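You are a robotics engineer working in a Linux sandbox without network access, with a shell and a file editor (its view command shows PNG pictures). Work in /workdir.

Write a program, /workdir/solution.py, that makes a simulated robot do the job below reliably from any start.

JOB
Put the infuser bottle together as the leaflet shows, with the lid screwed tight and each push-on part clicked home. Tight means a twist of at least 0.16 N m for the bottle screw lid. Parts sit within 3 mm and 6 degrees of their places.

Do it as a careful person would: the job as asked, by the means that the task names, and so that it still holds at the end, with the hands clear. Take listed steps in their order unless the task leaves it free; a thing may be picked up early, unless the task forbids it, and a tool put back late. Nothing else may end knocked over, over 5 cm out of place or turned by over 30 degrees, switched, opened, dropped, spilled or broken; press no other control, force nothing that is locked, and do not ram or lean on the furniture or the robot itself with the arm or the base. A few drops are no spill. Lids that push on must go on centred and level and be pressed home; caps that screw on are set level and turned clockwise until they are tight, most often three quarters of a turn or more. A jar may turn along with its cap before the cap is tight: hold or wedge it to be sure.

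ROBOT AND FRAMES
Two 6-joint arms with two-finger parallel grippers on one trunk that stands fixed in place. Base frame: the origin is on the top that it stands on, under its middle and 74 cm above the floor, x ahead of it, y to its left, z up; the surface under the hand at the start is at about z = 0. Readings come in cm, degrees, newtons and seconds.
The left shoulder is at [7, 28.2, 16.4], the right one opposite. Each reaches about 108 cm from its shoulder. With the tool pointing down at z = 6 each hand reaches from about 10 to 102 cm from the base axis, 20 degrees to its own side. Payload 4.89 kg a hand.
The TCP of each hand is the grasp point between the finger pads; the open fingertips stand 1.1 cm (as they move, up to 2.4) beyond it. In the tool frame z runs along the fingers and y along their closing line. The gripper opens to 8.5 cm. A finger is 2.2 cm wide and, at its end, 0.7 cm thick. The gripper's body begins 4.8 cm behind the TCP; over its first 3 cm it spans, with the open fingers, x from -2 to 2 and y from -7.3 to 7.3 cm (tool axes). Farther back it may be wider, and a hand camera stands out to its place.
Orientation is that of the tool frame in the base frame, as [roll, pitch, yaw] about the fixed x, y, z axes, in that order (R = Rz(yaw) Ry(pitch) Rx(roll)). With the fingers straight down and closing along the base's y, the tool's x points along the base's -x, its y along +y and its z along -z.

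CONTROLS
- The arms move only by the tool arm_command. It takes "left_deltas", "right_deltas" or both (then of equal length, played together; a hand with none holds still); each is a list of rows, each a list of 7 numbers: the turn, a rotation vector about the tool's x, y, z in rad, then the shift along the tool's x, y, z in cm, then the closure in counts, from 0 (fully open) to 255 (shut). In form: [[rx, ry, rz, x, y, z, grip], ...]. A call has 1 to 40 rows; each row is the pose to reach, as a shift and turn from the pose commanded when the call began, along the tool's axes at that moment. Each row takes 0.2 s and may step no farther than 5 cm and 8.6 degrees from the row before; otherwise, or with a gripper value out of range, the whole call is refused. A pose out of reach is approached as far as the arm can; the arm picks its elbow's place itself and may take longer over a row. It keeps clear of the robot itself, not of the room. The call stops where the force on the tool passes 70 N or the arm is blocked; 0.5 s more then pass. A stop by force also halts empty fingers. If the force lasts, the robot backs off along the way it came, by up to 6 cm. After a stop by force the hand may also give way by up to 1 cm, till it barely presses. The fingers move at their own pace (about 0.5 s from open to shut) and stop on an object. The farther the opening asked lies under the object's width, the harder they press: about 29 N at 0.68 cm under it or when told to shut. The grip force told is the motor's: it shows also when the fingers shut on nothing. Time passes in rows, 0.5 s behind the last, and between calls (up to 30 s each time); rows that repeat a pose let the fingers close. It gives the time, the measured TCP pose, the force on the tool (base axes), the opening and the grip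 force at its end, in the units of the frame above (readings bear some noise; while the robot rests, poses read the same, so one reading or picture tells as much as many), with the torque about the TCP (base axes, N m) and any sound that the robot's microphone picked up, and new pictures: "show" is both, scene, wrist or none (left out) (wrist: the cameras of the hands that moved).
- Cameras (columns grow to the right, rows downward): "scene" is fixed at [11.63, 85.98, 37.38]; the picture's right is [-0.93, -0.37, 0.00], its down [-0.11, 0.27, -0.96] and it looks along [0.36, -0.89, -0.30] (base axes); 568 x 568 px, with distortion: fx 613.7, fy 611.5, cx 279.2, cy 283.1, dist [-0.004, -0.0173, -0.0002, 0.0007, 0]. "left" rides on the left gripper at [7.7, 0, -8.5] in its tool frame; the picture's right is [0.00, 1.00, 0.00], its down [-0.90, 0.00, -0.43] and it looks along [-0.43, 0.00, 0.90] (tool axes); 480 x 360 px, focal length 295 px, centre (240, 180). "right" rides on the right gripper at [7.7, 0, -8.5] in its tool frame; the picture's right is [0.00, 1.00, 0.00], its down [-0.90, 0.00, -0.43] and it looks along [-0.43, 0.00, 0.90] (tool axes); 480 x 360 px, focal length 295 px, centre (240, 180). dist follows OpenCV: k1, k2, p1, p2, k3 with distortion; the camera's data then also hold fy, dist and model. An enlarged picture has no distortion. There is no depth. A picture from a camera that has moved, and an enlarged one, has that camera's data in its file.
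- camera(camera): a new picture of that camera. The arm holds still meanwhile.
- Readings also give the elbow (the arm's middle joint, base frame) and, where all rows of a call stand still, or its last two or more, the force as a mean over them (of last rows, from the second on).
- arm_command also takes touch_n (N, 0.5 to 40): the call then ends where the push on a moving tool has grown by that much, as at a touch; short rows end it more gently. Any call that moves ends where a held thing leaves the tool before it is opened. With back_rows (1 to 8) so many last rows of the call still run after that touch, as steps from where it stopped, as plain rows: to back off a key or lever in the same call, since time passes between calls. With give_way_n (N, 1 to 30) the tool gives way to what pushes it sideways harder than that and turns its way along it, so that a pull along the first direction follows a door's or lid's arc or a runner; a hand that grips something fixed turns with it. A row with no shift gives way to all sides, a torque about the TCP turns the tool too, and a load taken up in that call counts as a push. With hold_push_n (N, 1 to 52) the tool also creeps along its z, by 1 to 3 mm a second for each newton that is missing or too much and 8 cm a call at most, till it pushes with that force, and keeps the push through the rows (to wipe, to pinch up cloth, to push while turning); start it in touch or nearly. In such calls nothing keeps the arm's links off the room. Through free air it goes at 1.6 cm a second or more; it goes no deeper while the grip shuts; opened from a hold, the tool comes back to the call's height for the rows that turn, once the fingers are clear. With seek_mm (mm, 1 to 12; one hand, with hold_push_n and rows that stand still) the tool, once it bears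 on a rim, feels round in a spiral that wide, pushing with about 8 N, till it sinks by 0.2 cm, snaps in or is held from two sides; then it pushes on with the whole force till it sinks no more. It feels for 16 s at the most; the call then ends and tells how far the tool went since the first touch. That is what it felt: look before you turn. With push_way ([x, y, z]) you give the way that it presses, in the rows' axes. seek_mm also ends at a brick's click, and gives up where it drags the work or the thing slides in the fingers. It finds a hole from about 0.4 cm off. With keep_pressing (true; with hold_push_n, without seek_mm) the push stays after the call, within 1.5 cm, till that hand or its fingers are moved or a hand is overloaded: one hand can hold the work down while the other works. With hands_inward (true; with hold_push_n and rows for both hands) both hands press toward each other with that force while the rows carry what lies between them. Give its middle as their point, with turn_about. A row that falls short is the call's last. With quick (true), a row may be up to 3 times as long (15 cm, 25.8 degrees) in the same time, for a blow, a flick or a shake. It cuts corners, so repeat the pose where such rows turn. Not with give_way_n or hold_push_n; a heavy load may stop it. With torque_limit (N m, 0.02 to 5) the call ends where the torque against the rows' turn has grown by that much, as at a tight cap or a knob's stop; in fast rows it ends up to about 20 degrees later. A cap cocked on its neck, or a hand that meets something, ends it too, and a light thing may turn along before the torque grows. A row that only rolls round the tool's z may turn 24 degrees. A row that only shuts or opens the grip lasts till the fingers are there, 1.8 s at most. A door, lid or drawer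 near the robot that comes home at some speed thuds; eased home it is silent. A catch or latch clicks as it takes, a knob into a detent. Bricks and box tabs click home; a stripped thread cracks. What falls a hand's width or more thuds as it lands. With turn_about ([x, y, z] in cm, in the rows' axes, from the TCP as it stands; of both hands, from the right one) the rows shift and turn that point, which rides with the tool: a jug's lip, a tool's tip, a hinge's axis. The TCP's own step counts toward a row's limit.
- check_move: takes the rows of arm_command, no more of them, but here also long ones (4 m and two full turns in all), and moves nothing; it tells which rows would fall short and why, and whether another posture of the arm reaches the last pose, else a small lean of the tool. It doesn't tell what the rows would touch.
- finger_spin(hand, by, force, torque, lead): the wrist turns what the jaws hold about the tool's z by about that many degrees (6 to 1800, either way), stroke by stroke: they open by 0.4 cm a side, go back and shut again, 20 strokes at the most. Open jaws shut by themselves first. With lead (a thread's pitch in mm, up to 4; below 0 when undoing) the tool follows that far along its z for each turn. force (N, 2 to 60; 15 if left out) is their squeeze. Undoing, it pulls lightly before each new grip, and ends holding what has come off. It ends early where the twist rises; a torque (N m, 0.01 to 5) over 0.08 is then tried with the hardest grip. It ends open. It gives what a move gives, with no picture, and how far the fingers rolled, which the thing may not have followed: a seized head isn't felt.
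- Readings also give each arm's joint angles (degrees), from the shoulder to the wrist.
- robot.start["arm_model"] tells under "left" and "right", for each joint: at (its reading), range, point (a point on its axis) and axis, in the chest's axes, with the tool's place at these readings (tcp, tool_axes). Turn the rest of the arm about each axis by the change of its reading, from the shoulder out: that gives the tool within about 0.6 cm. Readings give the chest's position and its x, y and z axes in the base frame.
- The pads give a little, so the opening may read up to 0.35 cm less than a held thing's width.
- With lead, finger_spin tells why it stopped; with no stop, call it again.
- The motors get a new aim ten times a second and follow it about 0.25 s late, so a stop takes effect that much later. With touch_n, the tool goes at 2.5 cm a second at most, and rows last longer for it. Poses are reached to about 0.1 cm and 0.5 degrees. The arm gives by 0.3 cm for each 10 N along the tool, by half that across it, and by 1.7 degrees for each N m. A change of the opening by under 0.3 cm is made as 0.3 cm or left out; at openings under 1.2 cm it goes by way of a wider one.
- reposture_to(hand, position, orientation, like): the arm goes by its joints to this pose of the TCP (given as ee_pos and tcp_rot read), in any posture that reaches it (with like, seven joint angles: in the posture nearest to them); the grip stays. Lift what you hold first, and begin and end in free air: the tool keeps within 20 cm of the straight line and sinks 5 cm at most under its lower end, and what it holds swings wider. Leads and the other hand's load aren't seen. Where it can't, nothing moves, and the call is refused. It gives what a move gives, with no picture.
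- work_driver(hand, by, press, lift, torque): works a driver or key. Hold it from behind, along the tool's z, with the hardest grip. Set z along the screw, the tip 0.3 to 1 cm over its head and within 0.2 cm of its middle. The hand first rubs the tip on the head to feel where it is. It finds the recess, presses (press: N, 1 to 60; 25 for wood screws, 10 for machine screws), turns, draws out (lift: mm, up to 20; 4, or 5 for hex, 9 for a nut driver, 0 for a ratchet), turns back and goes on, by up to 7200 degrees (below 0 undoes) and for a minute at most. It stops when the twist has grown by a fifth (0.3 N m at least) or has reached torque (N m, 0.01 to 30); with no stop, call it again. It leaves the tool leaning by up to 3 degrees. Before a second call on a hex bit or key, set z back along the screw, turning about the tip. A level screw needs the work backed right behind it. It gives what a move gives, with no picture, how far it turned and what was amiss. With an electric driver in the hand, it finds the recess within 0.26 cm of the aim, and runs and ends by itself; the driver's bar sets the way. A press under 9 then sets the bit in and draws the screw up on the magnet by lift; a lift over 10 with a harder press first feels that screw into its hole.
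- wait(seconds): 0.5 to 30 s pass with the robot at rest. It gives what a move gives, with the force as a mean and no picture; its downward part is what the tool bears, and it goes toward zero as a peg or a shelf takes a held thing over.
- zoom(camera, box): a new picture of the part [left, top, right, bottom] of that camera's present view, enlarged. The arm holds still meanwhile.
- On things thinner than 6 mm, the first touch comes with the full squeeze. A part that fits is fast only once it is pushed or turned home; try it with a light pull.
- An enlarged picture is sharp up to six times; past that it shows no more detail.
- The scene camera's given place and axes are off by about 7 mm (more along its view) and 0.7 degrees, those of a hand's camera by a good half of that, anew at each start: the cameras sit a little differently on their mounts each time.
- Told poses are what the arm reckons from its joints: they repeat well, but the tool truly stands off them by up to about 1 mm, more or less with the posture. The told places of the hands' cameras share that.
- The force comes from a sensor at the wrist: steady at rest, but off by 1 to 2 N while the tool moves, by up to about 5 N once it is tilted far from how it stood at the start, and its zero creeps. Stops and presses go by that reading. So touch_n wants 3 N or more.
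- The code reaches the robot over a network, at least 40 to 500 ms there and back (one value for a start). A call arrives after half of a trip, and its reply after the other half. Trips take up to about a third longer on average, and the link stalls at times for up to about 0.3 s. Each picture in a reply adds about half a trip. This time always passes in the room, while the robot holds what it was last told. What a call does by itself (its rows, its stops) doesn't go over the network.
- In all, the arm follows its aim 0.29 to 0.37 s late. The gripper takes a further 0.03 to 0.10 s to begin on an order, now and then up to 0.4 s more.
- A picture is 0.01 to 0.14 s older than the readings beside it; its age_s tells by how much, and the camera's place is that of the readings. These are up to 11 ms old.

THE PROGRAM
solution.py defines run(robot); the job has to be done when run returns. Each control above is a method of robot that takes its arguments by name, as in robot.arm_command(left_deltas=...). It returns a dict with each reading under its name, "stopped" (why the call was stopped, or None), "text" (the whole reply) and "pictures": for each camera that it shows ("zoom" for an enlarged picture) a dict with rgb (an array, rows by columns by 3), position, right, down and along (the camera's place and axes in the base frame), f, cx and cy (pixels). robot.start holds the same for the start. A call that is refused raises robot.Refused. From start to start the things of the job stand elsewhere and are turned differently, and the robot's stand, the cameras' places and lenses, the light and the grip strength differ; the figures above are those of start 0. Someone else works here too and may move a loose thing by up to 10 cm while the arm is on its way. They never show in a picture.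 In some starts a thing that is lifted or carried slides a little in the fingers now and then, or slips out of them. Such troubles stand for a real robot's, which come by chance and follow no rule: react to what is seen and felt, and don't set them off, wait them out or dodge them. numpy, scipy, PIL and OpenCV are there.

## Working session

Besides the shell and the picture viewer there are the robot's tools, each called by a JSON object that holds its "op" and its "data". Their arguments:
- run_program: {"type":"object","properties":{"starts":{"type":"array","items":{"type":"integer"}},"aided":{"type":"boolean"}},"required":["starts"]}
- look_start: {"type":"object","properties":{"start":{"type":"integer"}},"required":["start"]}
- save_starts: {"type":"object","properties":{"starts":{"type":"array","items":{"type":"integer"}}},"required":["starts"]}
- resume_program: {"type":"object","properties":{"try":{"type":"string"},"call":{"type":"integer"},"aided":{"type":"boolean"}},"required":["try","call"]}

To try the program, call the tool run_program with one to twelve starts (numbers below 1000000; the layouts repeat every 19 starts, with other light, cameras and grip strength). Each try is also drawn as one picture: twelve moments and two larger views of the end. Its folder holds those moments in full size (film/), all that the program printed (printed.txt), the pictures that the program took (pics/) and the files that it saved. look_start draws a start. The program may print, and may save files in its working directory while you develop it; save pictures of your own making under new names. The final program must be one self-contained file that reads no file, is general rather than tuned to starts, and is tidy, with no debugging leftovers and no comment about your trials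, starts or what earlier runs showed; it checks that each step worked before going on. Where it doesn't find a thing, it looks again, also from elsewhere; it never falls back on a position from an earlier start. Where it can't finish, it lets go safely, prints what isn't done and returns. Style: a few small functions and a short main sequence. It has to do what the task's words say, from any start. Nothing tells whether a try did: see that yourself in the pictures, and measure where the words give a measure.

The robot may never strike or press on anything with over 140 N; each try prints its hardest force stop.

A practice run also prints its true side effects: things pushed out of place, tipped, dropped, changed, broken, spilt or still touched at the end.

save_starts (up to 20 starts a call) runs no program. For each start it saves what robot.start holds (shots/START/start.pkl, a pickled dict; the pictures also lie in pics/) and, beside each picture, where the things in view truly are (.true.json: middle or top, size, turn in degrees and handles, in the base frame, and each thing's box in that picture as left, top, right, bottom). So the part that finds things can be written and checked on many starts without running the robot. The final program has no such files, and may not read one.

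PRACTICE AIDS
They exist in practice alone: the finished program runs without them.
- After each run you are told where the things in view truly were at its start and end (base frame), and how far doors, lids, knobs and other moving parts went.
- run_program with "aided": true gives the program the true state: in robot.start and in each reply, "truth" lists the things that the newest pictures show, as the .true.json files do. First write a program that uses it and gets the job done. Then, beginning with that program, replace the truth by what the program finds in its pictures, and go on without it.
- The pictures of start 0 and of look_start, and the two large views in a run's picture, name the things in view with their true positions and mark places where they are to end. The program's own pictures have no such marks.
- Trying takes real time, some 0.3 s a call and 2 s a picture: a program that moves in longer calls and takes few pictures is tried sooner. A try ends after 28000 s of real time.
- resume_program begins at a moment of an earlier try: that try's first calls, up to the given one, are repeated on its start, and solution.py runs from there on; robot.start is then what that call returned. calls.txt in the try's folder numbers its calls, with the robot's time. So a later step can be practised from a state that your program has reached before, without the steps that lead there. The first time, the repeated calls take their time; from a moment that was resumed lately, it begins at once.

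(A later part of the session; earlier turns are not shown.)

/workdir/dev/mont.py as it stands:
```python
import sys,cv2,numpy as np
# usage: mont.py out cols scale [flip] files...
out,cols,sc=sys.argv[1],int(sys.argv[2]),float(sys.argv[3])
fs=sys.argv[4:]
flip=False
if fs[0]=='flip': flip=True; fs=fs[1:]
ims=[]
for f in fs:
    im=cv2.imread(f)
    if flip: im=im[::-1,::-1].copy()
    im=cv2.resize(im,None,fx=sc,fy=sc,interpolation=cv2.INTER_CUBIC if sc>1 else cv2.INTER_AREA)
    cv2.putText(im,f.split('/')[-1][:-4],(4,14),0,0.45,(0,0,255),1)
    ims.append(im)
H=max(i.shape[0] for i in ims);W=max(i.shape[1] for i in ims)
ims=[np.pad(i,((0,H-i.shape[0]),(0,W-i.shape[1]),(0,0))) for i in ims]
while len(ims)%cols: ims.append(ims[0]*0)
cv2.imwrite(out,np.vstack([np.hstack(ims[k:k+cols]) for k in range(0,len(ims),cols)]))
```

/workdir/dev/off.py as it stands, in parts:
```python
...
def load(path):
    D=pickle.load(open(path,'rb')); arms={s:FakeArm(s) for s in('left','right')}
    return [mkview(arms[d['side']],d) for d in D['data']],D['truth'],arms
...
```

```bash
cd /workdir && sed -n 400,795p src/6_steps.py
```

```text
            points = points[~hidden(points, view.eye, other) | (other is BODY)]
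        if len(points):
            found = sample(view.mask(part.colour), view.project(points[:, None] + shifts))
            votes += (found - 0.3).sum(axis=0) * view.shows(part.pose.middle + shifts)
    for other in (SLEEVE, BASKET, LID):
        if other.pose and other not in bench.bottle:
            votes[other.distance(BOOT.pose.middle + shifts) < BOOT.radius] = 0
    far = np.linalg.norm(shifts, axis=1) > 0.9
    if votes[far].max() > max(1.15 * votes[~far].max(), 0):
        move_bottle(bench, shifts[np.argmax(votes)])


def carry_over(bench, arm, step):
    """Brings the held part over the bottle, upright and centred."""
    part, seat, options = step.part, seat_of(step), []
    lift = UP * (bottle_top(bench) + 2.2 - part.at(0, seat)[2])
    for yaw in [HANDLE_YAW - part.yaw] if part is LOOP else range(-180, 180, 15):
        p, R = placing(arm, seat, yaw)
        joints = arm.inverse(p + lift, R)
        if bench.clearance(arm, joints, arm.width) > 0.5:
            options.append((abs(joints[5] - (150 * arm.sign if part is LID else arm.joints[5])), p + lift, R))
    if not options:
        raise Trouble(f'there is no room over the bottle for the {part.name}')
    _, p, R = min(options, key=lambda option: option[0])
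    locate_bottle(bench, step.guide, bench.look_round(arm, step.guide, p, R, 2))
    view = check_load(arm)
    if angle(-arm.R[:, 2], part.pose.axis) > step.lean:
        raise Trouble(f'the {part.name} has turned in the fingers')
    amiss = wrapped(HANDLE_YAW - handle_direction([view])) if part is LOOP else 0
    p, R = placing(arm, seat_of(step), amiss if abs(amiss) < 20 else 0)
    arm.go(p + lift - UP * 1.2, R)


def sinks_in(arm, step, target, R, tolerance):
    """Feels the held part down till the tool is at the target; if it catches higher up, lifts it off again."""
    arm.go(np.array([*target[:2], arm.p[2]]), R)
    arm.feel(target - UP * (0 if step.part is STICK else 0.15), 0.15)
    if arm.p[2] > target[2] + tolerance:
        arm.lift(0.9)
        return False
    if step.rim:
        arm.go(np.array([*target[:2], arm.p[2] + 0.03]), R)
    return True


def lower(arm, step):
    """Lowers the held part into its place; if it catches, tries a little aside, and last where it went deepest."""
    start, R, tried = arm.p, arm.R, []
    end = placing(arm, seat_of(step))[0]
    if step.rim:
        end[2] = BOARD_TOP + step.rim + fingertip(arm.width)
    for distance, yaw in [(0, 0), *product([0.08], range(0, 360, 90)), *product([0.16], range(30, 390, 60))]:
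        if sinks_in(arm, step, end + distance * heading(yaw), R, 0.32):
            return
        tried.append([*(end + distance * heading(yaw))[:2], arm.p[2]])
    deepest = np.mean([spot for spot in tried if spot[2] < np.min(tried, axis=0)[2] + 0.1], axis=0)
    if not sinks_in(arm, step, np.array([*deepest[:2], end[2]]), R, 0.5):
        arm.go(start + UP, R)
        raise Trouble(f'the {step.part.name} does not go in')


def ease_on(arm, step):
    """Feels the lid down over the seal ring and the neck onto the thread, shifting it toward where its rim catches."""
    arm.stay(3)
    start, R, free, thread = arm.p, arm.R, arm.moment, placing(arm, seat_of(step))[0][2] + 0.8
    aim = start[:2]
    for _ in range(14):
        arm.feel(np.array([*aim, thread - 0.15]), 0.15)
        caught = arm.p[2]
        if caught < thread + 0.32:
            return
        arm.stay(6, hold_push_n=6)
        if arm.p[2] > caught - 0.15:
            aim = arm.p[:2] + 0.1 * unit(np.cross(UP, arm.moment - free) + 1e-9)[:2]
            arm.lift(0.5)
            arm.go(np.array([*aim, arm.p[2]]), R)
    arm.go(np.array([*aim, start[2] + 1]), R)
    raise Trouble('the lid does not go on')


def push(arm, forces):
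    """Presses harder and harder until something clicks."""
    clicks = arm.clicks
    for force in forces:
        arm.stay(8, hold_push_n=force, push_way=(-arm.R[2]).tolist())
        if arm.clicks > clicks:
            return


def touch_top(arm, step, aside=0.0, yaw=0.0):
    """Sets the fingertips on the part's top; tells whether it is there."""
    top = step.part.at(step.part.height, seat_of(step)) + UP * fingertip(step.press) + aside
    R = turn(UP * np.radians(yaw)) @ swing(arm.R[:, 2], -UP) @ arm.R
    arm.go(np.array([*arm.p[:2], max(top[2] + 3, arm.p[2])]), arm.R)
    arm.grip(step.press)
    arm.go(np.array([*top[:2], arm.p[2]]), R)
    return arm.feel(top - UP * 0.5, 0.15) > 0.1


def press(bench, arm, step):
    if touch_top(arm, step):
        push(arm, (14, 22, 30, 36) if step.clicks else (8,))


def press_round(arm, step):
    """Presses the seal ring down all round; tells whether it was met at its right height everywhere."""
    misses = []
    for yaw in np.copysign([0, 60, 60], arm.roll):
        touch_top(arm, step, yaw=yaw)
        misses.append(arm.p[2] - fingertip(arm.width) - RING.at(RING.height, seat_of(step))[2])
        if misses[-1] > 0.15:
            stroke_outward(arm, step)
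        if misses[-1] > -0.3:
            arm.stay(8, hold_push_n=8)
    return -0.3 < min(misses) and max(misses) <= 0.15


def stroke_outward(arm, step):
    """Sets the fingertips on the strainer and spreads them over its edge, where the seal ring hangs."""
    arm.lift(2)
    arm.grip(2.8)
    arm.feel(arm.p - UP * 3, 0.15)
    for arm.opening in (2.8, 3.4, step.press):
        arm.stay(5, hold_push_n=8)


def reach_round(bench, arm, point, lean, spot, way):
    """Leans the open hand toward the bottle, where a way (in, down) takes this spot of the tool to the point."""
    for yaw in (135, 125, 145, 155, 115, 170, 100, 190, 80):
        R = pointing(180 - yaw * arm.sign, -lean)
        p = point - R @ spot
        start = p - R[:, 2] * way[0] + UP * way[1]
        if bench.clearance(arm, arm.inverse(p, R), arm.opening, [*bench.bottle, SLEEVE]) > 0.5:
            if bench.travel(arm, start, R):
                return p
    raise Trouble(f'the {arm.side} hand has no room beside the bottle')


def stroke_down(bench, arm, step):
    """Strokes the sleeve down the body with the lower corners of the fingers."""
    arm.grip(step.press)
    top = SLEEVE.at(SLEEVE.height, seat_of(step))
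    arm.feel(reach_round(bench, arm, top, 55, [-1.1, 0, fingertip(step.press)], (0, 11)), 0.5, force=15)
    arm.grip(8.5)
    arm.back_off(7)


def hold_bottle(bench, arm):
    """Grips the bottle from the side, between the sleeve and the loop."""
    arm.opening = 8.5
    p = reach_round(bench, arm, BODY.at(9.1), 84, [0, 0, 0], (8, 0))
    arm.steadying = True
    if arm.feel(p, 0.4) < 0.3:
        arm.grip(6.5, 5.8, 5.3, 4.0)
    if abs(arm.width - 5.15) > 0.3:
        raise Trouble('the bottle could not be held')


def release_bottle(arm):
    arm.grip(5.0, 5.6, 8.5)
    arm.back_off(8)
    arm.steadying = False


def twist(arm, degrees, step, **options):
    """Turns the hand clockwise about the lid's axis."""
    axis = LID.pose.middle
    turns = [turn(-UP * a) for a in np.radians(np.linspace(0, degrees, int(abs(degrees) / step) + 2)[1:])]
    return arm.follow([(axis + T @ (arm.p - axis), T @ arm.R) for T in turns], **options)


def screw_tight(arm, step):
    """Turns the lid, a wrist's sweep at a time and slowly once it is snug, until it takes 0.25 N m."""
    arm.stay(4, hold_push_n=6)
    slack = arm.moment[2]
    for _ in range(40):
        if arm.roll > 164:
            let_go(arm, 6.6)
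            twist(arm, -165 - arm.roll, 8)
            arm.grip(*step.squeeze)
            arm.hold(LID)
            arm.stay(4, hold_push_n=6)
        elif arm.stopped or arm.moment[2] - slack > 0.12:
            twist(arm, 4, 2, hold_push_n=6)
        else:
            twist(arm, min(120, 168 - arm.roll), 8, hold_push_n=6, torque_limit=0.15)
        if arm.moment[2] - slack > 0.25:
            if LID.pose.middle[2] < seat_of(step).middle[2] + 0.35:
                return
            break
    arm.read(arm.call('finger_spin', hand=arm.side, by=-900, force=25, lead=-4))
    arm.grip(*step.squeeze)
    arm.lift(4)
    raise Trouble('the lid does not screw down tight')


def rise_clear(bench, arm, step):
    arm.lift(max(bottle_top(bench), BOARD_TOP + step.seat + step.part.height) + 5.5 - arm.p[2])


def look_down(bench, arm, step):
    """Views of the part's place on the bottle, from over it; the part is taken to be there."""
    step.part.pose = seat = seat_of(step)
    rise_clear(bench, arm, step)
    arm.opening = 8.5
    over = np.array([*seat.middle[:2], arm.p[2]]), swing(arm.R[:, 2], -UP) @ arm.R
    return bench.look_round(arm, step.part, *over, 0 if step.part is SLEEVE else 1)


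def is_seated(bench, arm, step):
    """Looks whether the part sits in its place; it keeps the pose in which it is seen on the bottle."""
    part, seat, views = step.part, seat_of(step), look_down(bench, arm, step)
    if refit(part, views, loosely(0.2, 0.2, 3), loosely(0.1, 0.2, 6), loosely(0.3, 1, 6), rise=0.6) < 0.17:
        part.pose = None
        return False
    if part is LOOP:
        part.yaw = handle_direction([arm.view(seat.middle, 6.5)])
    miss = part.pose.middle - seat.middle
    if part is STICK:
        return abs(miss[2]) < 0.4
    return abs(miss[2]) < 0.25 and np.linalg.norm(miss) < 0.7 and part.pose.tilt < 5


def stick_offset(bench, arm, step):
    """Looks how far the ice stick stands from the basket's middle, by its own top or by the stopper in it."""
    views = look_down(bench, arm, step)
    locate_bottle(bench, BASKET, views)
    step.part.pose = seat_of(step)
    for doubt in (0.2, 0.06):
        fit(step.part, views, loosely(doubt, 0.05, 0))
    STICK.pose = Pose([*step.part.pose.middle[:2], STICK.pose.middle[2]])
    return (STICK.pose.middle - BASKET.pose.middle) * [1, 1, 0]


def slide_stick(arm, step, offset):
    """Takes up the ice stick's offset by its top, twisting it to and fro so that it slides and doesn't tip."""
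    if touch_top(arm, step, (BASKET.pose.middle + offset / 2 - seat_of(step).middle) * [1, 1, 0]):
        arm.stay(4, hold_push_n=4)
        axis = UP * (1 if arm.roll > 0 else -1)
        arm.follow([(arm.p - offset * k, turn(axis * (1.5 - abs(3 * k - 1.5))) @ arm.R)
                    for k in np.linspace(0, 1, 25)[1:]], hold_push_n=4)


def centre_stick(bench, arm, step):
    """Tells whether the ice stick stands in the middle of the basket, after sliding it there if need be."""
    for tolerance in (0.09, 0.09, 0.12, 0.25):
        offset = stick_offset(bench, arm, step)
        if np.linalg.norm(offset) < tolerance:
            return True
        slide_stick(arm, step, offset)
    return False


def settle(bench, arm, step, clicks):
    """Tells whether the part is home: heard to click, or felt or seen in its place, after pressing if need be."""
    if step.part is RING:
        return any(press_round(arm, step) for _ in range(4))
    for presses in range(3):
        if presses:
            (stroke_down if step.part is SLEEVE else press)(bench, arm, step)
        if arm.clicks > clicks or (presses or not step.clicks) and is_seated(bench, arm, step):
            return step.part not in (STICK, STOPPER) or centre_stick(bench, arm, step)
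    return False


def mount(bench, step):
    """Puts the part on the bottle, or else somewhere better to take it from; tells whether it is on."""
    part, (arm, grasp) = step.part, approach(bench, step)
    pick(arm, part, grasp)
    if not grasp.usual:
        put_down(bench, arm)
        return False
    if part is LID:
        bench.park(arm)
        hold_bottle(bench, bench.other(arm))
    carry_over(bench, arm, step)
    clicks = arm.clicks
    if part is LID:
        ease_on(arm, step)
        screw_tight(arm, step)
    else:
        lower(arm, step)
    if step.clicks and not step.rim and arm.clicks == clicks:
        push(arm, (14, 22))
    let_go(arm, *step.release)
    if part is not LID and not settle(bench, arm, step, clicks):
        raise Trouble(f'the {part.name} does not sit right')
    rise_clear(bench, arm, step)
    free_hands(bench)
    return True


def free_hands(bench):
    for arm in bench.arms:
        if arm.steadying:
            release_bottle(arm)
    for arm in bench.arms:
        if arm.load:
            put_down(bench, arm)


def look_on_bottle(bench, step):
    """Looks for the part on top of the bottle; unless it shows there askew or aside, it may be in its place."""
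    part, seat, rise = step.part, seat_of(step), bottle_top(bench) - BOARD_TOP
    arm = bench.nearer(seat.middle)
    views = first(2, (bench.look(arm, BOOT.at(rise + 1), pointing(yaw), SIGHT, 24, part.size + 3)
                      for yaw in (90, -90, 0, 45, -45)))
    rests = [*((tilt, height + rise) for tilt, height in part.rests), (0, seat.middle[2] - BOARD_TOP)]
    part.pose = best_first([(0.15, seat), *sightings(part, views, rests, bench.top, True)])[0][1]


def recover(bench, step):
    """Frees the hands and looks anew where everything is; tells whether the part is in its place after all."""
    part = step.part
    free_hands(bench)
    views = bench.survey(NEAR_STATIONS)
    find_bottle(bench, views)
    identify(bench, PARTS[len(bench.bottle):], views)
    if not search(bench, part):
        look_on_bottle(bench, step)
    if part.pose.tilt > 15 or np.linalg.norm((part.pose.middle - seat_of(step).middle)[:2]) > 0.7:
        return False
    arm = bench.nearer(BOOT.pose.middle)
    if not bench.travel(arm, BOOT.at(32), pointing(0)):
        raise Trouble(f'the {arm.side} arm has no clear way to the bottle')
    seated = settle(bench, arm, step, arm.clicks)
    rise_clear(bench, arm, step)
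    return seated


def complete(bench, step):
    """Keeps at a step until its part is on the bottle."""
    action = mount
    for _ in range(20):
        try:
            if action(bench, step):
                seat = seat_of(step)
                step.part.pose = Pose([*(step.part.pose or seat).middle[:2], seat.middle[2]])
                bench.bottle.append(step.part)
                return
            action = mount
        except Trouble as trouble:
            print(trouble)
            action = recover
    raise Trouble(f'the {step.part.name} could not be fitted')


def see_handle(bench, arm):
    """Looks by how much the carry loop's handle is turned from where it should stand."""
    arm.opening, middle = 8.5, LOOP.pose.middle + heading(LOOP.yaw) + UP
    views = first(2, (bench.look(arm, middle, pointing(yaw), heading(180, 12), 30, 6.5)
                      for yaw in (0, 90, -90, 45, -45)))
    locate_bottle(bench, LID, views)
    LOOP.pose = Pose([*LID.pose.middle[:2], LOOP.pose.middle[2]])
    LOOP.yaw = handle_direction(views)
    return wrapped(LOOP.yaw - HANDLE_YAW)


def align_handle(bench):
    """Leads the carry loop's handle back between the fingers if it has turned along with the lid."""
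    for _ in range(6):
        arm = bench.nearer(handle_pose().middle)
        amiss = see_handle(bench, arm)
        if abs(amiss) < 3.5:
            return
        arm.opening, R = 4.2, pointing(LOOP.yaw + 180)
        p = handle_pose().middle + heading(LOOP.yaw) * 0.5 + UP * (fingertip(2.7) - 0.3)
        if bench.travel(arm, p + UP * 10, R):
            if arm.feel(p, 0.4) < 0.3:
                arm.grip(2.7)
                twist(arm, np.clip(amiss + np.sign(amiss), -45, 45), 3)
                arm.grip(4.2)
            arm.lift(10)
    raise Trouble('the handle of the carry loop does not stand as the leaflet shows')


def withdraw(bench):
    """Lets go of everything and takes both hands away."""
    for action, subject in ((free_hands, bench), *((bench.park, arm) for arm in bench.arms)):
        try:
            action(subject)
        except Trouble as trouble:
            print(trouble)


def run(robot):
    bench = Bench(robot)
    try:
        take_stock(bench)
        for step in STEPS:
            complete(bench, step)
        align_handle(bench)
        print('the bottle is assembled')
    except Trouble as trouble:
        print(f'{trouble}; not fitted:', ', '.join(part.name for part in PARTS if part not in bench.bottle) or 'none')
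    withdraw(bench)
```

```bash
cd /workdir && cat src/1_kit.py src/4_arm.py
```

```text
"""Assembles the infuser bottle. Lengths are in cm, angles in degrees, forces in N."""
from collections import Counter
from itertools import islice, permutations, product

import cv2
import numpy as np
from scipy.ndimage import gaussian_filter1d
from scipy.optimize import least_squares
from scipy.spatial import ConvexHull
from scipy.spatial.distance import cdist
from scipy.spatial.transform import Rotation

UP = np.array([0.0, 0.0, 1.0])
BOARD_TOP = 0.9


class Trouble(Exception):
    """A step did not work out."""


def first(count, results):
    """The first so many results that are not empty."""
    return list(islice(filter(None, results), count))


def best_first(scored):
    return sorted(scored, key=lambda item: -item[0])


def unit(v):
    return v / np.linalg.norm(v, axis=-1, keepdims=True)


def turn(vector):
    return cv2.Rodrigues(np.array(vector, float))[0]


def rotation_vector(R):
    return Rotation.from_matrix(R).as_rotvec()


def angle(a, b):
    return np.degrees(np.arccos(np.clip(a @ b, -1, 1)))


def swing(a, b):
    """The shortest rotation that takes direction a to direction b."""
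    normal = np.cross(a, b) + [1e-9, 0, 0]
    return turn(unit(normal) * np.radians(angle(a, b)))


def heading(yaw, tilt=90.0):
    yaw, tilt = np.radians([yaw, tilt])
    return np.array([np.cos(yaw) * np.sin(tilt), np.sin(yaw) * np.sin(tilt), np.cos(tilt)])


def azimuth(v):
    return np.degrees(np.arctan2(v[1], v[0]))


def wrapped(degrees):
    return (degrees + 180) % 360 - 180


def pointing(yaw, lean=0.0):
    """Tool axes with the fingers down, then leaning toward the direction yaw. At no lean the camera is behind."""
    return Rotation.from_euler('ZY', [yaw, 180 - lean], degrees=True).as_matrix()


class Pose:
    """Where a round part is: its middle and the direction from its foot to its top."""

    def __init__(self, middle, axis=UP):
        self.middle, self.axis = np.array(middle, float), unit(np.array(axis, float))
        self.frame = swing(UP, self.axis)
        self.tilt = angle(UP, self.axis)

    def moved(self, R, shift):
        return Pose(R @ self.middle + shift, R @ self.axis)


class Part:
    """A solid of revolution, given by its cross-section as (radius, height) corners."""

    def __init__(self, name, colour, *corners):
        self.name, self.colour = name, colour
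        self.radius, self.height = np.max(corners, axis=0)
        self.section = np.array(corners, float) - [0, self.height / 2]
        self.size = np.hypot(self.radius, self.height / 2)
        self.solid = np.zeros((int(self.height * 50) + 4, int(self.radius * 50) + 3), np.uint8)
        cv2.fillPoly(self.solid, [np.int32(np.round(np.array(corners) * 50 + [0, 1]))], 1)
        self.solid = cv2.erode(self.solid, np.ones((3, 3)))
        self.sides = list(zip(self.section, np.roll(self.section, -1, axis=0)))
        self.grain = self.size / 24
        self.skin = np.vstack([circle(r, z, self.grain)[0] for a, b in self.sides
                               for r, z in np.linspace(a, b, int(np.linalg.norm(b - a) / self.grain) + 2)])
        rows, columns = np.nonzero(self.solid)
        balance = np.average(rows, weights=columns) / 50
        self.tipping = np.degrees(np.arctan2(self.section[:2, 0].max(), balance))
        self.rests = rests(self.section, [0, balance - self.height / 2])
        self.pose, self.yaw, self.decoys = None, 0.0, []

    def contains(self, points):
        local = (points - self.pose.middle) @ self.pose.frame
        r, z = np.hypot(local[..., 0], local[..., 1]), local[..., 2] + self.height / 2
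        rows, columns = self.solid.shape
        return self.solid[np.clip(z * 50 + 1.5, 0, rows - 1).astype(int),
                          np.minimum(r * 50 + 0.5, columns - 1).astype(int)] > 0

    def distance(self, points, pose=None):
        """How far the points are from the cylinder that encloses the part."""
        pose = pose or self.pose
        x, y, z = ((points - pose.middle) @ pose.frame).T
        return outside(np.hypot(x, y) - self.radius, np.abs(z) - self.height / 2)

    def girth(self, height):
        return np.nonzero(self.solid[int(height * 50) + 1])[0].max() / 25 + 0.04

    def surface(self, pose):
        return self.skin @ pose.frame.T + pose.middle

    def at(self, height, pose=None):
        """The point of its axis that lies so far from its foot."""
        pose = pose or self.pose
        return pose.middle + pose.axis * (height - self.height / 2)


def rests(section, balance):
    """How a part with this section and point of balance can lie on a flat top, as (tilt, height of its middle)."""
    outline = np.vstack([section, section * [-1, 1]])
    hull = ConvexHull(outline)
    return sorted((np.degrees(np.arccos(-nz)), -offset)
                  for (nr, nz, offset), (a, b) in zip(hull.equations, outline[hull.simplices])
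                  if nr > -1e-6 and min((balance - a) @ unit(b - a), (balance - b) @ unit(a - b)) > -0.11 * offset)


def circle(radius, z, spacing):
    """Points round the z axis, and their outward directions."""
    a = np.linspace(0, 2 * np.pi, int(2 * np.pi * radius / spacing) + 1, endpoint=False)
    outward = np.column_stack([np.cos(a), np.sin(a), 0 * a])
    return outward * radius + UP * z, outward


def outside(*gaps):
    """Distance from a box-like solid, given how far a point lies beyond each of its faces."""
    gaps = np.array(gaps)
    return np.linalg.norm(np.maximum(gaps, 0), axis=0) + np.minimum(gaps.max(axis=0), 0)


BOOT = Part('boot', 'purple', (0, 0), (2.9, 0), (2.98, .1), (2.98, 2.36), (2.78, 2.36), (2.62, 2.22), (2.62, .4),
            (0, .4))
BODY = Part('body', 'pink', (0, 0), (2.5, 0), (2.6, .1), (2.6, 12.72), (2.18, 12.72), (2.18, 15), (1.97, 15),
            (1.97, 12.5), (2.33, 12.5), (2.33, .4), (0, .4))
SLEEVE = Part('sleeve', 'green', (2.65, 0), (2.96, 0), (2.96, 4.96), (2.65, 4.96))
LOOP = Part('carry loop', 'purple', (2.29, 0), (2.8, 0), (2.8, .6), (2.39, .6), (2.29, .5))
BASKET = Part('basket', 'green', (0, 0), (1.7, 0), (1.8, .15), (1.8, 8.48), (2.2, 8.48), (2.2, 8.76), (1.83, 8.76),
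              (1.83, 9.7), (1.65, 9.7), (1.54, 9.58), (1.54, .43), (0, .43))
STICK = Part('ice stick', 'blue', (0, 0), (1, 0), (1.1, .15), (1.1, 7.68), (.88, 7.68), (.79, 7.6), (.79, 7.02),
             (0, 7.02))
STOPPER = Part('stopper', 'white', (0, 0), (.62, 0), (.73, .1), (.73, .56), (1.1, .56), (1.1, .79), (.6, .79),
               (.6, 1.88), (.5, 1.99), (0, 1.99))
STRAINER = Part('strainer', 'orange', (1.25, 0), (1.45, 0), (1.45, .56), (1.85, .56), (1.85, .76), (.5, .76),
                (.5, 1.61), (.4, 1.71), (0, 1.71), (0, .5), (1.25, .5))
RING = Part('seal ring', 'white', (1.89, 0), (2.22, 0), (2.22, .47), (1.97, .47), (1.89, .4))
LID = Part('lid', 'purple', (2.33, 0), (2.76, 0), (2.76, 4.69), (.7, 4.69), (.58, 4.58), (.58, 4.03), (1.92, 4.03),
           (1.92, 2.44), (2.33, 2.44))
SPOUT = Part('spout', 'white', (.34, 0), (.55, 0), (.55, .64), (1.15, .64), (1.15, .86), (.72, .86), (.72, 2.62),
             (.66, 2.69), (.34, 2.69))
CAP = Part('cap', 'green', (.75, 0), (1.15, 0), (1.15, 2.07), (.95, 2.28), (0, 2.28), (0, 1.8), (.75, 1.8))
PARTS = [BOOT, BODY, SLEEVE, LOOP, BASKET, STICK, STOPPER, STRAINER, RING, LID, SPOUT, CAP]
HANDLE = Part('handle', 'purple', (0, 0), (1.45, 0), (1.45, .8), (0, .8))


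def handle_pose():
    """Where the handle of the carry loop is."""
    return LOOP.pose.moved(np.eye(3), LOOP.pose.frame @ heading(LOOP.yaw) * 4.35)


# ---------------------------------------------------------------- moving

JOINTS = [0, 1, 3, 4, 5, 6]
WRIST = 24
LEFT_THE_TOOL = 'the held thing left the tool'


def hand_balls(width):
    """Balls (x, y, z, radius) in the tool's frame that make up the hand at this opening."""
    tip, half = fingertip(width), width / 2
    side = [(x, half + 0.35, tip - 0.35, 0.35) for x in (-0.75, 0, 0.75)]
    side += [(x, half + 0.65, tip - back, 0.75) for x in (-0.4, 0.4) for back in (1.3, 2.3, 3.3)]
    side += [(0, half + 1.2, tip - 4.3, 1.4), (0, half + 2.3, tip - 5.2, 1.4), (0, 1.8, -7, 2),
             (0, 4.2 + half / 2, -5.4 - half / 5, 1.5), (0, 5.2 + half / 5, -6.4 - half / 2, 1.6),
             (7.75, 1.1, -10.15, 2.3), (5, 0, -11.5, 2), (-4.1, 0.8, -10.3, 2.1)]
    stem = [(0, 0, -9, 3.9), (0, 0, -12, 3.9), (0, 0, -15, 4.5), (0, 0, -19, 4.8), (0, 0, -WRIST, 6)]
    return np.vstack([side, np.multiply(side, [1, -1, 1, 1]), stem])


class Arm:
    """An arm with its gripper and camera, and the part that it holds."""

    def __init__(self, robot, side):
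        start, model = robot.start, robot.start['arm_model'][side]
        chest, origin = np.array(start['chest axes']), start['chest position']
        self.robot, self.side, self.sign = robot, side, 1 if side == 'left' else -1
        self.zero, self.limits, points, axes = (np.array(model[k])[JOINTS] for k in ('at', 'range', 'point', 'axis'))
        self.points, self.axes = points @ chest + origin, unit(axes @ chest)
        self.tcp, self.tool = model['tcp'] @ chest + origin, (model['tool_axes'] @ chest).T
        self.limits[[2, 4], 0], self.limits[2, 1] = 10, 160
        self.load, self.held, self.loose, self.steadying, self.clicks = None, None, 8.5, False, 0
        self.home = np.array([44, 42 * self.sign, 30])
        self.parked = self.balls(self.inverse(self.home, pointing(0)), 8.5)
        self.read(start)
        camera = start['pictures'][side]
        self.opening, self.f, self.eye = self.width, camera['f'], (camera['position'] - self.p) @ self.R
        self.lens = self.R.T @ np.column_stack([camera[key] for key in ('right', 'down', 'along')])

    def call(self, control, **arguments):
        try:
            return getattr(self.robot, control)(**arguments)
        except self.robot.Refused as refusal:
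            raise Trouble(f'{control} was refused for the {self.side} arm: {refusal}')

    def read(self, reply):
        self.p, self.joints, self.width, self.moment = (
            np.array(reply[f'{self.side}_{key}']) for key in ('ee_pos', 'joint angles', 'width', 'moment'))
        self.R = Rotation.from_euler('xyz', reply[f'{self.side}_tcp_rot'], degrees=True).as_matrix()
        self.joints, self.stopped = self.joints[JOINTS], reply['stopped']
        self.roll = -self.sign * self.joints[5]
        self.clicks += 'snap' in str(reply.get('heard'))
        if self.load:
            self.load.pose = self.held.moved(self.R, self.p)

    def hold(self, part):
        """Notes that the part, where it is now, moves with the hand."""
        self.load, self.held = part, part.pose.moved(self.R.T, -self.p @ self.R)

    def lose_load(self):
        part, self.load = self.load, None
        part.pose = None
        raise Trouble(f'the {part.name} slipped out of the fingers')

    def forward(self, joints):
        """The tool's pose, and the joints' points and axes, at these joint angles."""
        R, shift, points, axes = np.eye(3), np.zeros(3), [], []
        for point, axis, change in zip(self.points, self.axes, np.radians(joints - self.zero)):
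            points.append(R @ point + shift)
            axes.append(R @ axis)
            R = R @ turn(axis * change)
            shift = points[-1] - R @ point
        return R @ self.tcp + shift, R @ self.tool, np.array(points), np.array(axes)

    def inverse(self, p, R, spare=4):
        """The joint angles for this pose of the tool, so far from their limits, or None."""
        wrist = (p - WRIST * R[:, 2] - self.points[0])[:2]
        swivel = -self.sign * azimuth(wrist) - np.degrees(np.arcsin(min(13.3 / np.linalg.norm(wrist), 1)))
        joints = np.array([swivel, 0, 100, 100, 90, 0])
        for _ in range(30):
            now, axes_now, points, axes = self.forward(joints)
            error = np.r_[(p - now) / 30, rotation_vector(R @ axes_now.T)]
            if np.abs(error).max() < 1e-3:
                joints[5] = wrapped(joints[5])
                within = (joints > self.limits[:, 0] + spare) & (joints < self.limits[:, 1] - spare)
                return joints if within.all() and abs(joints[0] - swivel) < 25 else None
            jacobian = np.hstack([np.cross(axes, now - points) / 30, axes])
            change = np.linalg.solve(jacobian @ jacobian.T + 1e-4 * np.eye(6), jacobian @ error)
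            joints += np.degrees(change) * min(1, 0.6 / np.abs(change).max())
        return None

    def through(self, stops):
        """Joint angles a row apart that lead through the stops; none if a stop is out of reach."""
        if any(joints is None for joints in stops):
            return []
        path = []
        for a, b in zip(stops, stops[1:]):
            places = [self.forward(joints)[0] for joints in np.linspace(a, b, 9)]
            turned = np.linalg.norm((b - a) @ self.forward((a + b) / 2)[3])
            rows = max(2 * np.linalg.norm(np.diff(places, axis=0), axis=1).max(), turned / 6, *np.abs(b - a) / 6)
            path += [*np.linspace(a, b, int(rows + 0.9) + 1)[1:], b] if rows > 0.1 else []
        return path or stops[-1:]

    def hand(self, p, R, width):
        """The balls of the hand and the points of its load, with the tool in this pose."""
        balls = hand_balls(width)
        if self.load:
            balls = np.vstack([balls, np.pad(self.load.surface(self.held)[::37], ((0, 0), (0, 1)))])
        return np.column_stack([balls[:, :3] @ R.T + p, balls[:, 3]])

    def balls(self, joints, width):
        """The balls of the hand, its load and the arm's links at these joint angles."""
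        p, R, points, _ = self.forward(joints)
        bends = [points[0] - 8 * UP, *points[:2], points[2] + points[1] - points[0], *points[2:5], p - WRIST * R[:, 2]]
        links = np.vstack([np.linspace(a, b, int(np.linalg.norm(b - a) / 5) + 2) for a, b in zip(bends, bends[1:])])
        return np.vstack([self.hand(p, R, width), np.pad(links, ((0, 0), (0, 1)), constant_values=5.5)])

    def rows(self, poses):
        grip = int(np.clip(round(255 * (1 - self.opening / 8.5)), 0, 255))
        rows, last = [], np.zeros(3)
        for p, R in poses:
            short = rotation_vector(self.R.T @ R)
            last = min(short, short - 2 * np.pi * unit(short + 1e-9), key=lambda v: np.linalg.norm(v - last))
            rows.append([*last.tolist(), *((p - self.p) @ self.R).tolist(), grip])
        return {f'{self.side}_deltas': rows}

    def allows(self, poses):
        """Whether the robot can take the tool through these poses."""
        reply = self.call('check_move', **self.rows(poses[::-1][::len(poses) // 20 + 1][::-1]))
        return not reply.get(f'{self.side} hand would fall short')

    def follow(self, poses, **options):
        """Takes the tool through the poses; tells why, if it was stopped on the way."""
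        for start in range(0, len(poses), 40):
            self.read(self.call('arm_command', **self.rows(poses[start:start + 40]), **options))
            pinched = abs(self.width - self.opening) > 0.12 or self.load is RING and self.opening > 1
            if self.load and (not pinched or LEFT_THE_TOOL in str(self.stopped)):
                self.lose_load()
            if self.stopped:
                break
        return self.stopped

    def line(self, p, R, step=3.0):
        shift, rotation = p - self.p, rotation_vector(R @ self.R.T)
        count = int(max(np.linalg.norm(shift) / step, np.degrees(np.linalg.norm(rotation)) / 7)) + 1
        return [(self.p + shift * k, turn(rotation * k) @ self.R) for k in np.linspace(0, 1, count + 1)[1:]]

    def go(self, p, R):
        """Moves straight to the pose and settles exactly there; if it can't, it goes back."""
        start = self.p, self.R
        for _ in range(3):
            stopped = self.follow(self.line(p, R) + [(p, R)])
            if stopped and LEFT_THE_TOOL not in stopped or np.linalg.norm(self.p - p) < 0.04:
                break
        if np.linalg.norm(self.p - p) > 0.5:
            self.follow(self.line(*start))
            raise Trouble(f'the {self.side} arm was held up: {stopped or "it fell short"}')

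    def feel(self, p, step, force=4):
        """Moves toward the point until the tool touches something; tells by how much it fell short."""
        self.follow(self.line(p, self.R, step), touch_n=force)
        return np.linalg.norm(p - self.p)

    def back_off(self, distance):
        self.go(self.p - self.R[:, 2] * distance, self.R)

    def lift(self, distance):
        self.go(self.p + UP * distance, self.R)

    def stay(self, rows, **options):
        self.follow([(self.p, self.R)] * rows, **options)

    def grip(self, *openings):
        for self.opening in openings:
            self.stay(3)

    def view(self, point=None, size=0.0):
        """A picture from this hand's camera: all of it, or enlarged to show so much round the point."""
        centre, half = np.array([240, 180]), 180
        if size:
            seen = ((point - self.p) @ self.R - self.eye) @ self.lens
            half = np.clip(self.f * size / max(seen[2], 1), 30, 180)
            centre = centre + self.f * seen[:2] / max(seen[2], 1)
        size = np.array([half * 8 / 3, half * 2])
        corner = np.clip(centre - size / 2, 0, [480, 360] - size)
        reply = self.call('zoom', camera=self.side, box=[int(v) for v in (*corner, *corner + size)])
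        return View(self, reply['pictures']['zoom'])
```

```bash
cd /workdir && ls runs/058_start135/ && grep -n "" runs/058_start135/calls.txt | awk '{print}' | sed -n '1,3p' | cut -c1-300; grep -n -i "left the tool\|slip" runs/058_start135/calls.txt | cut -c1-200 | head; ls runs/058_start135/pics/*.png | sed 's/.*\///' | sort -n | tr '\n' ' '; cat runs/058_start135/pics/998_zoom.json
```

```text
calls.txt
film
film.png
pics
printed.txt
solution.py
1:1 0.1 s check_move
2:2 2.8 s arm_command
3:3 4.2 s arm_command
000_left.png 000_right.png 000_scene.png 007_zoom.png 010_zoom.png 013_zoom.png 017_zoom.png 024_zoom.png 027_zoom.png 031_zoom.png 034_zoom.png 041_zoom.png 045_zoom.png 048_zoom.png 052_zoom.png 056_zoom.png 059_zoom.png 065_zoom.png 069_zoom.png 073_zoom.png 076_zoom.png 080_zoom.png 083_zoom.png 088_zoom.png 092_zoom.png 098_zoom.png 101_zoom.png 117_zoom.png 135_zoom.png 138_zoom.png 151_zoom.png 154_zoom.png 158_zoom.png 159_zoom.png 174_zoom.png 178_zoom.png 190_zoom.png 193_zoom.png 196_zoom.png 197_zoom.png 212_zoom.png 219_zoom.png 222_zoom.png 235_zoom.png 238_zoom.png 241_zoom.png 242_zoom.png 253_zoom.png 256_zoom.png 257_zoom.png 261_zoom.png 265_zoom.png 272_zoom.png 275_zoom.png 287_zoom.png 299_zoom.png 302_zoom.png 308_zoom.png 311_zoom.png 326_zoom.png 340_zoom.png 343_zoom.png 358_zoom.png 361_zoom.png 364_zoom.png 365_zoom.png 381_zoom.png 384_zoom.png 390_zoom.png 393_zoom.png 407_zoom.png 410_zoom.png 413_zoom.png 414_zoom.png 432_zoom.png 435_zoom.png 439_zoom.png 442_zoom.png 449_zoom.png 452_zoom.png 457_zoom.png 460_zoom.png 471_zoom.png 474_zoom.png 478_zoom.png 479_zoom.png 501_zoom.png 504_zoom.png 517_zoom.png 520_zoom.png 526_zoom.png 530_zoom.png 544_zoom.png 552_zoom.png 555_zoom.png 558_zoom.png 561_zoom.png 568_zoom.png 571_zoom.png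 574_zoom.png 577_zoom.png 583_zoom.png 586_zoom.png 589_zoom.png 592_zoom.png 599_zoom.png 602_zoom.png 605_zoom.png 608_zoom.png 614_zoom.png 617_zoom.png 620_zoom.png 623_zoom.png 626_zoom.png 632_zoom.png 635_zoom.png 638_zoom.png 641_zoom.png 645_zoom.png 650_zoom.png 653_zoom.png 670_zoom.png 673_zoom.png 683_zoom.png 686_zoom.png 691_zoom.png 694_zoom.png 697_zoom.png 700_zoom.png 706_zoom.png 710_zoom.png 713_zoom.png 716_zoom.png 722_zoom.png 725_zoom.png 728_zoom.png 731_zoom.png 734_zoom.png 740_zoom.png 743_zoom.png 746_zoom.png 749_zoom.png 752_zoom.png 758_zoom.png 761_zoom.png 765_zoom.png 768_zoom.png 774_zoom.png 777_zoom.png 780_zoom.png 783_zoom.png 789_zoom.png 792_zoom.png 795_zoom.png 798_zoom.png 804_zoom.png 807_zoom.png 811_zoom.png 814_zoom.png 820_zoom.png 823_zoom.png 826_zoom.png 829_zoom.png 832_zoom.png 838_zoom.png 841_zoom.png 844_zoom.png 847_zoom.png 850_zoom.png 855_zoom.png 858_zoom.png 875_zoom.png 878_zoom.png 887_zoom.png 890_zoom.png 898_zoom.png 901_zoom.png 904_zoom.png 907_zoom.png 913_zoom.png 916_zoom.png 919_zoom.png 922_zoom.png 928_zoom.png 931_zoom.png 934_zoom.png 937_zoom.png 940_zoom.png 946_zoom.png 949_zoom.png 952_zoom.png 955_zoom.png 958_zoom.png 965_zoom.png 968_zoom.png 971_zoom.png 974_zoom.png 980_zoom.png 983_zoom.png 986_zoom.png 989_zoom.png 995_zoom.png 998_zoom.png 1001_zoom.png 1004_zoom.png 1010_zoom.png 1013_zoom.png 1016_zoom.png 1019_zoom.png 1026_zoom.png 1029_zoom.png 1032_zoom.png 1035_zoom.png 1038_zoom.png 1044_zoom.png 1047_zoom.png 1050_zoom.png 1053_zoom.png 1056_zoom.png 1061_zoom.png 1064_zoom.png 1079_zoom.png 1082_zoom.png 1094_zoom.png 1097_zoom.png 1102_zoom.png 1105_zoom.png 1108_zoom.png 1111_zoom.png 1117_zoom.png 1120_zoom.png 1123_zoom.png 1126_zoom.png 1132_zoom.png 1135_zoom.png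 1139_zoom.png 1142_zoom.png 1145_zoom.png 1151_zoom.png 1154_zoom.png 1157_zoom.png 1160_zoom.png 1163_zoom.png 1169_zoom.png 1172_zoom.png 1175_zoom.png 1178_zoom.png 1184_zoom.png 1187_zoom.png 1190_zoom.png 1193_zoom.png 1199_zoom.png 1202_zoom.png 1205_zoom.png 1209_zoom.png 1215_zoom.png 1218_zoom.png 1221_zoom.png 1224_zoom.png 1230_zoom.png 1233_zoom.png 1236_zoom.png 1239_zoom.png 1242_zoom.png 1248_zoom.png 1251_zoom.png 1254_zoom.png 1257_zoom.png 1260_zoom.png 1265_zoom.png 1268_zoom.png 1283_zoom.png 1286_zoom.png 1294_zoom.png 1297_zoom.png 1302_zoom.png 1305_zoom.png 1308_zoom.png 1311_zoom.png 1317_zoom.png 1320_zoom.png 1323_zoom.png 1326_zoom.png 1332_zoom.png 1335_zoom.png 1338_zoom.png 1341_zoom.png 1344_zoom.png 1350_zoom.png 1354_zoom.png 1357_zoom.png 1360_zoom.png 1363_zoom.png 1369_zoom.png 1372_zoom.png 1375_zoom.png 1378_zoom.png 1384_zoom.png 1387_zoom.png 1390_zoom.png 1393_zoom.png 1399_zoom.png 1402_zoom.png 1405_zoom.png 1408_zoom.png 1414_zoom.png 1417_zoom.png 1420_zoom.png 1423_zoom.png 1429_zoom.png 1432_zoom.png 1435_zoom.png 1439_zoom.png 1442_zoom.png 1448_zoom.png 1451_zoom.png 1454_zoom.png 1457_zoom.png 1460_zoom.png 1465_zoom.png 1468_zoom.png 1486_zoom.png 1489_zoom.png 1502_zoom.png 1505_zoom.png 1510_zoom.png 1513_zoom.png 1516_zoom.png 1519_zoom.png 1525_zoom.png 1528_zoom.png 1531_zoom.png 1534_zoom.png 1540_zoom.png 1543_zoom.png 1546_zoom.png 1549_zoom.png 1552_zoom.png 1558_zoom.png 1561_zoom.png 1564_zoom.png 1567_zoom.png 1570_zoom.png 1576_zoom.png 1579_zoom.png 1582_zoom.png 1585_zoom.png 1591_zoom.png 1594_zoom.png 1597_zoom.png 1600_zoom.png 1607_zoom.png 1610_zoom.png 1613_zoom.png 1616_zoom.png 1622_zoom.png 1625_zoom.png 1628_zoom.png 1631_zoom.png 1637_zoom.png 1640_zoom.png 1643_zoom.png 1646_zoom.png 1649_zoom.png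 1655_zoom.png 1658_zoom.png 1661_zoom.png 1664_zoom.png 1667_zoom.png 1672_zoom.png 1675_zoom.png 1692_zoom.png 1695_zoom.png 1707_zoom.png 1710_zoom.png 1715_zoom.png 1718_zoom.png 1721_zoom.png 1724_zoom.png 1730_zoom.png 1733_zoom.png 1736_zoom.png 1739_zoom.png 1745_zoom.png 1748_zoom.png 1751_zoom.png 1754_zoom.png 1757_zoom.png 1763_zoom.png 1766_zoom.png 1769_zoom.png 1772_zoom.png 1775_zoom.png 1781_zoom.png 1784_zoom.png 1788_zoom.png 1791_zoom.png 1797_zoom.png 1800_zoom.png 1803_zoom.png 1806_zoom.png 1812_zoom.png 1815_zoom.png 1818_zoom.png 1821_zoom.png 1827_zoom.png 1830_zoom.png 1833_zoom.png 1836_zoom.png 1842_zoom.png 1845_zoom.png 1848_zoom.png 1851_zoom.png 1854_zoom.png 1860_zoom.png 1863_zoom.png 1866_zoom.png 1869_zoom.png 1872_zoom.png 1877_zoom.png 1880_zoom.png 1899_zoom.png 1902_zoom.png 1914_zoom.png 1917_zoom.png 1924_zoom.png 1927_zoom.png 1930_zoom.png 1933_zoom.png 1939_zoom.png 1942_zoom.png 1945_zoom.png 1948_zoom.png 1954_zoom.png 1957_zoom.png 1960_zoom.png 1963_zoom.png 1966_zoom.png 1972_zoom.png 1975_zoom.png 1978_zoom.png 1981_zoom.png 1985_zoom.png 1991_zoom.png 1994_zoom.png 1997_zoom.png 2000_zoom.png 2006_zoom.png 2009_zoom.png 2012_zoom.png 2015_zoom.png 2021_zoom.png 2024_zoom.png 2027_zoom.png 2030_zoom.png 2036_zoom.png 2039_zoom.png 2042_zoom.png 2045_zoom.png 2051_zoom.png 2054_zoom.png 2057_zoom.png 2060_zoom.png 2063_zoom.png 2069_zoom.png 2072_zoom.png 2075_zoom.png 2078_zoom.png 2081_zoom.png 2086_zoom.png 2089_zoom.png 2106_zoom.png 2109_zoom.png 2118_zoom.png 2121_zoom.png 2126_zoom.png 2129_zoom.png 2132_zoom.png 2135_zoom.png 2141_zoom.png 2144_zoom.png 2147_zoom.png 2150_zoom.png 2156_zoom.png 2159_zoom.png 2162_zoom.png 2165_zoom.png 2168_zoom.png 2174_zoom.png 2177_zoom.png 2180_zoom.png 2183_zoom.png 2186_zoom.png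 2192_zoom.png 2195_zoom.png 2198_zoom.png 2201_zoom.png 2207_zoom.png 2210_zoom.png 2213_zoom.png 2217_zoom.png 2223_zoom.png 2226_zoom.png 2229_zoom.png 2232_zoom.png 2238_zoom.png 2241_zoom.png 2244_zoom.png 2247_zoom.png 2253_zoom.png 2256_zoom.png 2259_zoom.png 2262_zoom.png 2265_zoom.png 2271_zoom.png 2274_zoom.png 2277_zoom.png 2280_zoom.png 2283_zoom.png 2288_zoom.png 2291_zoom.png 2303_zoom.png 2306_zoom.png 2316_zoom.png 2319_zoom.png 2327_zoom.png 2330_zoom.png 2333_zoom.png 2336_zoom.png 2342_zoom.png 2345_zoom.png 2348_zoom.png 2351_zoom.png 2357_zoom.png 2360_zoom.png 2363_zoom.png 2366_zoom.png 2369_zoom.png 2375_zoom.png 2378_zoom.png 2381_zoom.png 2384_zoom.png 2387_zoom.png 2393_zoom.png 2396_zoom.png 2399_zoom.png 2402_zoom.png 2408_zoom.png 2411_zoom.png 2414_zoom.png 2417_zoom.png 2423_zoom.png 2426_zoom.png 2429_zoom.png 2432_zoom.png 2438_zoom.png 2441_zoom.png 2444_zoom.png 2447_zoom.png 2453_zoom.png 2456_zoom.png 2459_zoom.png 2462_zoom.png 2465_zoom.png 2472_zoom.png 2475_zoom.png 2478_zoom.png 2481_zoom.png 2484_zoom.png 2489_zoom.png 2492_zoom.png 2508_zoom.png 2511_zoom.png 2523_zoom.png 2526_zoom.png {"position": [31.54, 11.14, 41.44], "right": [0.0004, 1.0, -0.0018], "down": [0.9022, 0.0004, 0.4313], "along": [0.4313, -0.0019, -0.9022], "f": 295.4, "cx": 240.0, "cy": 180.0, "age_s": 0.047}
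```

```bash
cd /workdir && P=runs/058_start135/pics; python dev/mont.py /tmp/m1.png 5 0.62 $(for n in 552 555 558 561 568 571 574 577 583 586 589 592 599 602 605 608 614 617 620 623 626 632 635 638 641 645 650 653 670 673 683 686 691 694 697; do echo $P/${n}_zoom.png; done); for n in 544 552 555 558 561 568 571 574 577 583 586 589 592 599 602 605 608 614 617 620 623 626 632 635 638 641 645 650 653 670 673 683 686; do python -c "
import json;d=json.load(open('$P/${n}_zoom.json'));print($n,d['position'],d['along'],d['f'])"; done
```

```text
544 [23.11, 2.27, 33.51] [0.1093, 0.4135, -0.9039] 748.9
552 [31.44, 33.15, 41.46] [0.4305, -0.0021, -0.9025] 295.4
555 [31.51, 11.11, 41.42] [0.4306, -0.0022, -0.9025] 295.4
558 [26.79, 11.09, 43.64] [0.0986, -0.0024, -0.9951] 295.4
561 [28.74, 33.16, 43.52] [0.097, -0.0046, -0.9953] 295.4
568 [31.24, -33.15, 41.44] [0.4355, 0.0036, -0.9002] 295.4
571 [31.35, -10.97, 41.43] [0.4312, -0.0007, -0.9023] 295.4
574 [26.71, -10.97, 43.57] [0.0937, -0.0043, -0.9956] 295.4
577 [28.79, -32.97, 43.5] [0.0947, -0.0022, -0.9955] 295.4
583 [31.42, 33.18, 41.4] [0.4339, -0.0023, -0.901] 295.4
586 [31.39, 11.09, 41.41] [0.4336, -0.0026, -0.9011] 295.4
589 [26.96, 11.14, 43.7] [0.0891, -0.0016, -0.9961] 295.4
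592 [28.82, 33.11, 43.52] [0.1034, -0.0, -0.9947] 295.4
599 [31.23, -32.96, 41.34] [0.431, -0.0043, -0.9023] 295.4
602 [31.31, -11.02, 41.46] [0.4304, -0.0036, -0.9026] 295.4
605 [26.61, -11.1, 43.53] [0.0997, 0.002, -0.995] 295.4
608 [28.67, -33.04, 43.53] [0.0915, -0.0004, -0.9958] 295.4
614 [34.51, 52.11, 41.44] [0.4291, -0.0014, -0.9033] 295.4
617 [26.93, 52.18, 43.16] [0.1832, -0.0049, -0.9831] 295.4
620 [40.38, 22.04, 41.4] [0.4318, -0.0009, -0.9019] 295.4
623 [27.71, 0.19, 44.11] [-0.0821, 0.0004, -0.9966] 295.4
626 [27.69, 22.13, 44.19] [-0.0787, -0.0025, -0.9969] 295.4
632 [34.29, -51.98, 41.38] [0.432, -0.0014, -0.9019] 295.4
635 [26.75, -52.06, 43.19] [0.1791, -0.0004, -0.9838] 295.4
638 [40.2, -21.94, 41.35] [0.4318, -0.002, -0.902] 295.4
641 [27.63, -0.1, 44.15] [-0.0762, 0.0031, -0.9971] 295.4
645 [27.46, -22.02, 44.21] [-0.0818, -0.0057, -0.9966] 295.4
650 [23.78, -4.66, 39.89] [0.0014, 0.4302, -0.9027] 850.8
653 [23.65, 12.83, 39.83] [-0.0004, -0.4358, -0.9] 850.8
670 [22.08, 4.07, 34.74] [0.4293, -0.0035, -0.9032] 998.6
673 [16.06, 3.99, 32.64] [0.4377, -0.0009, -0.8991] 1042.6
683 [22.11, 4.08, 34.62] [0.4295, -0.0038, -0.9031] 984.7
686 [16.11, 4.11, 32.59] [0.4305, -0.0041, -0.9026] 1035.0
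```

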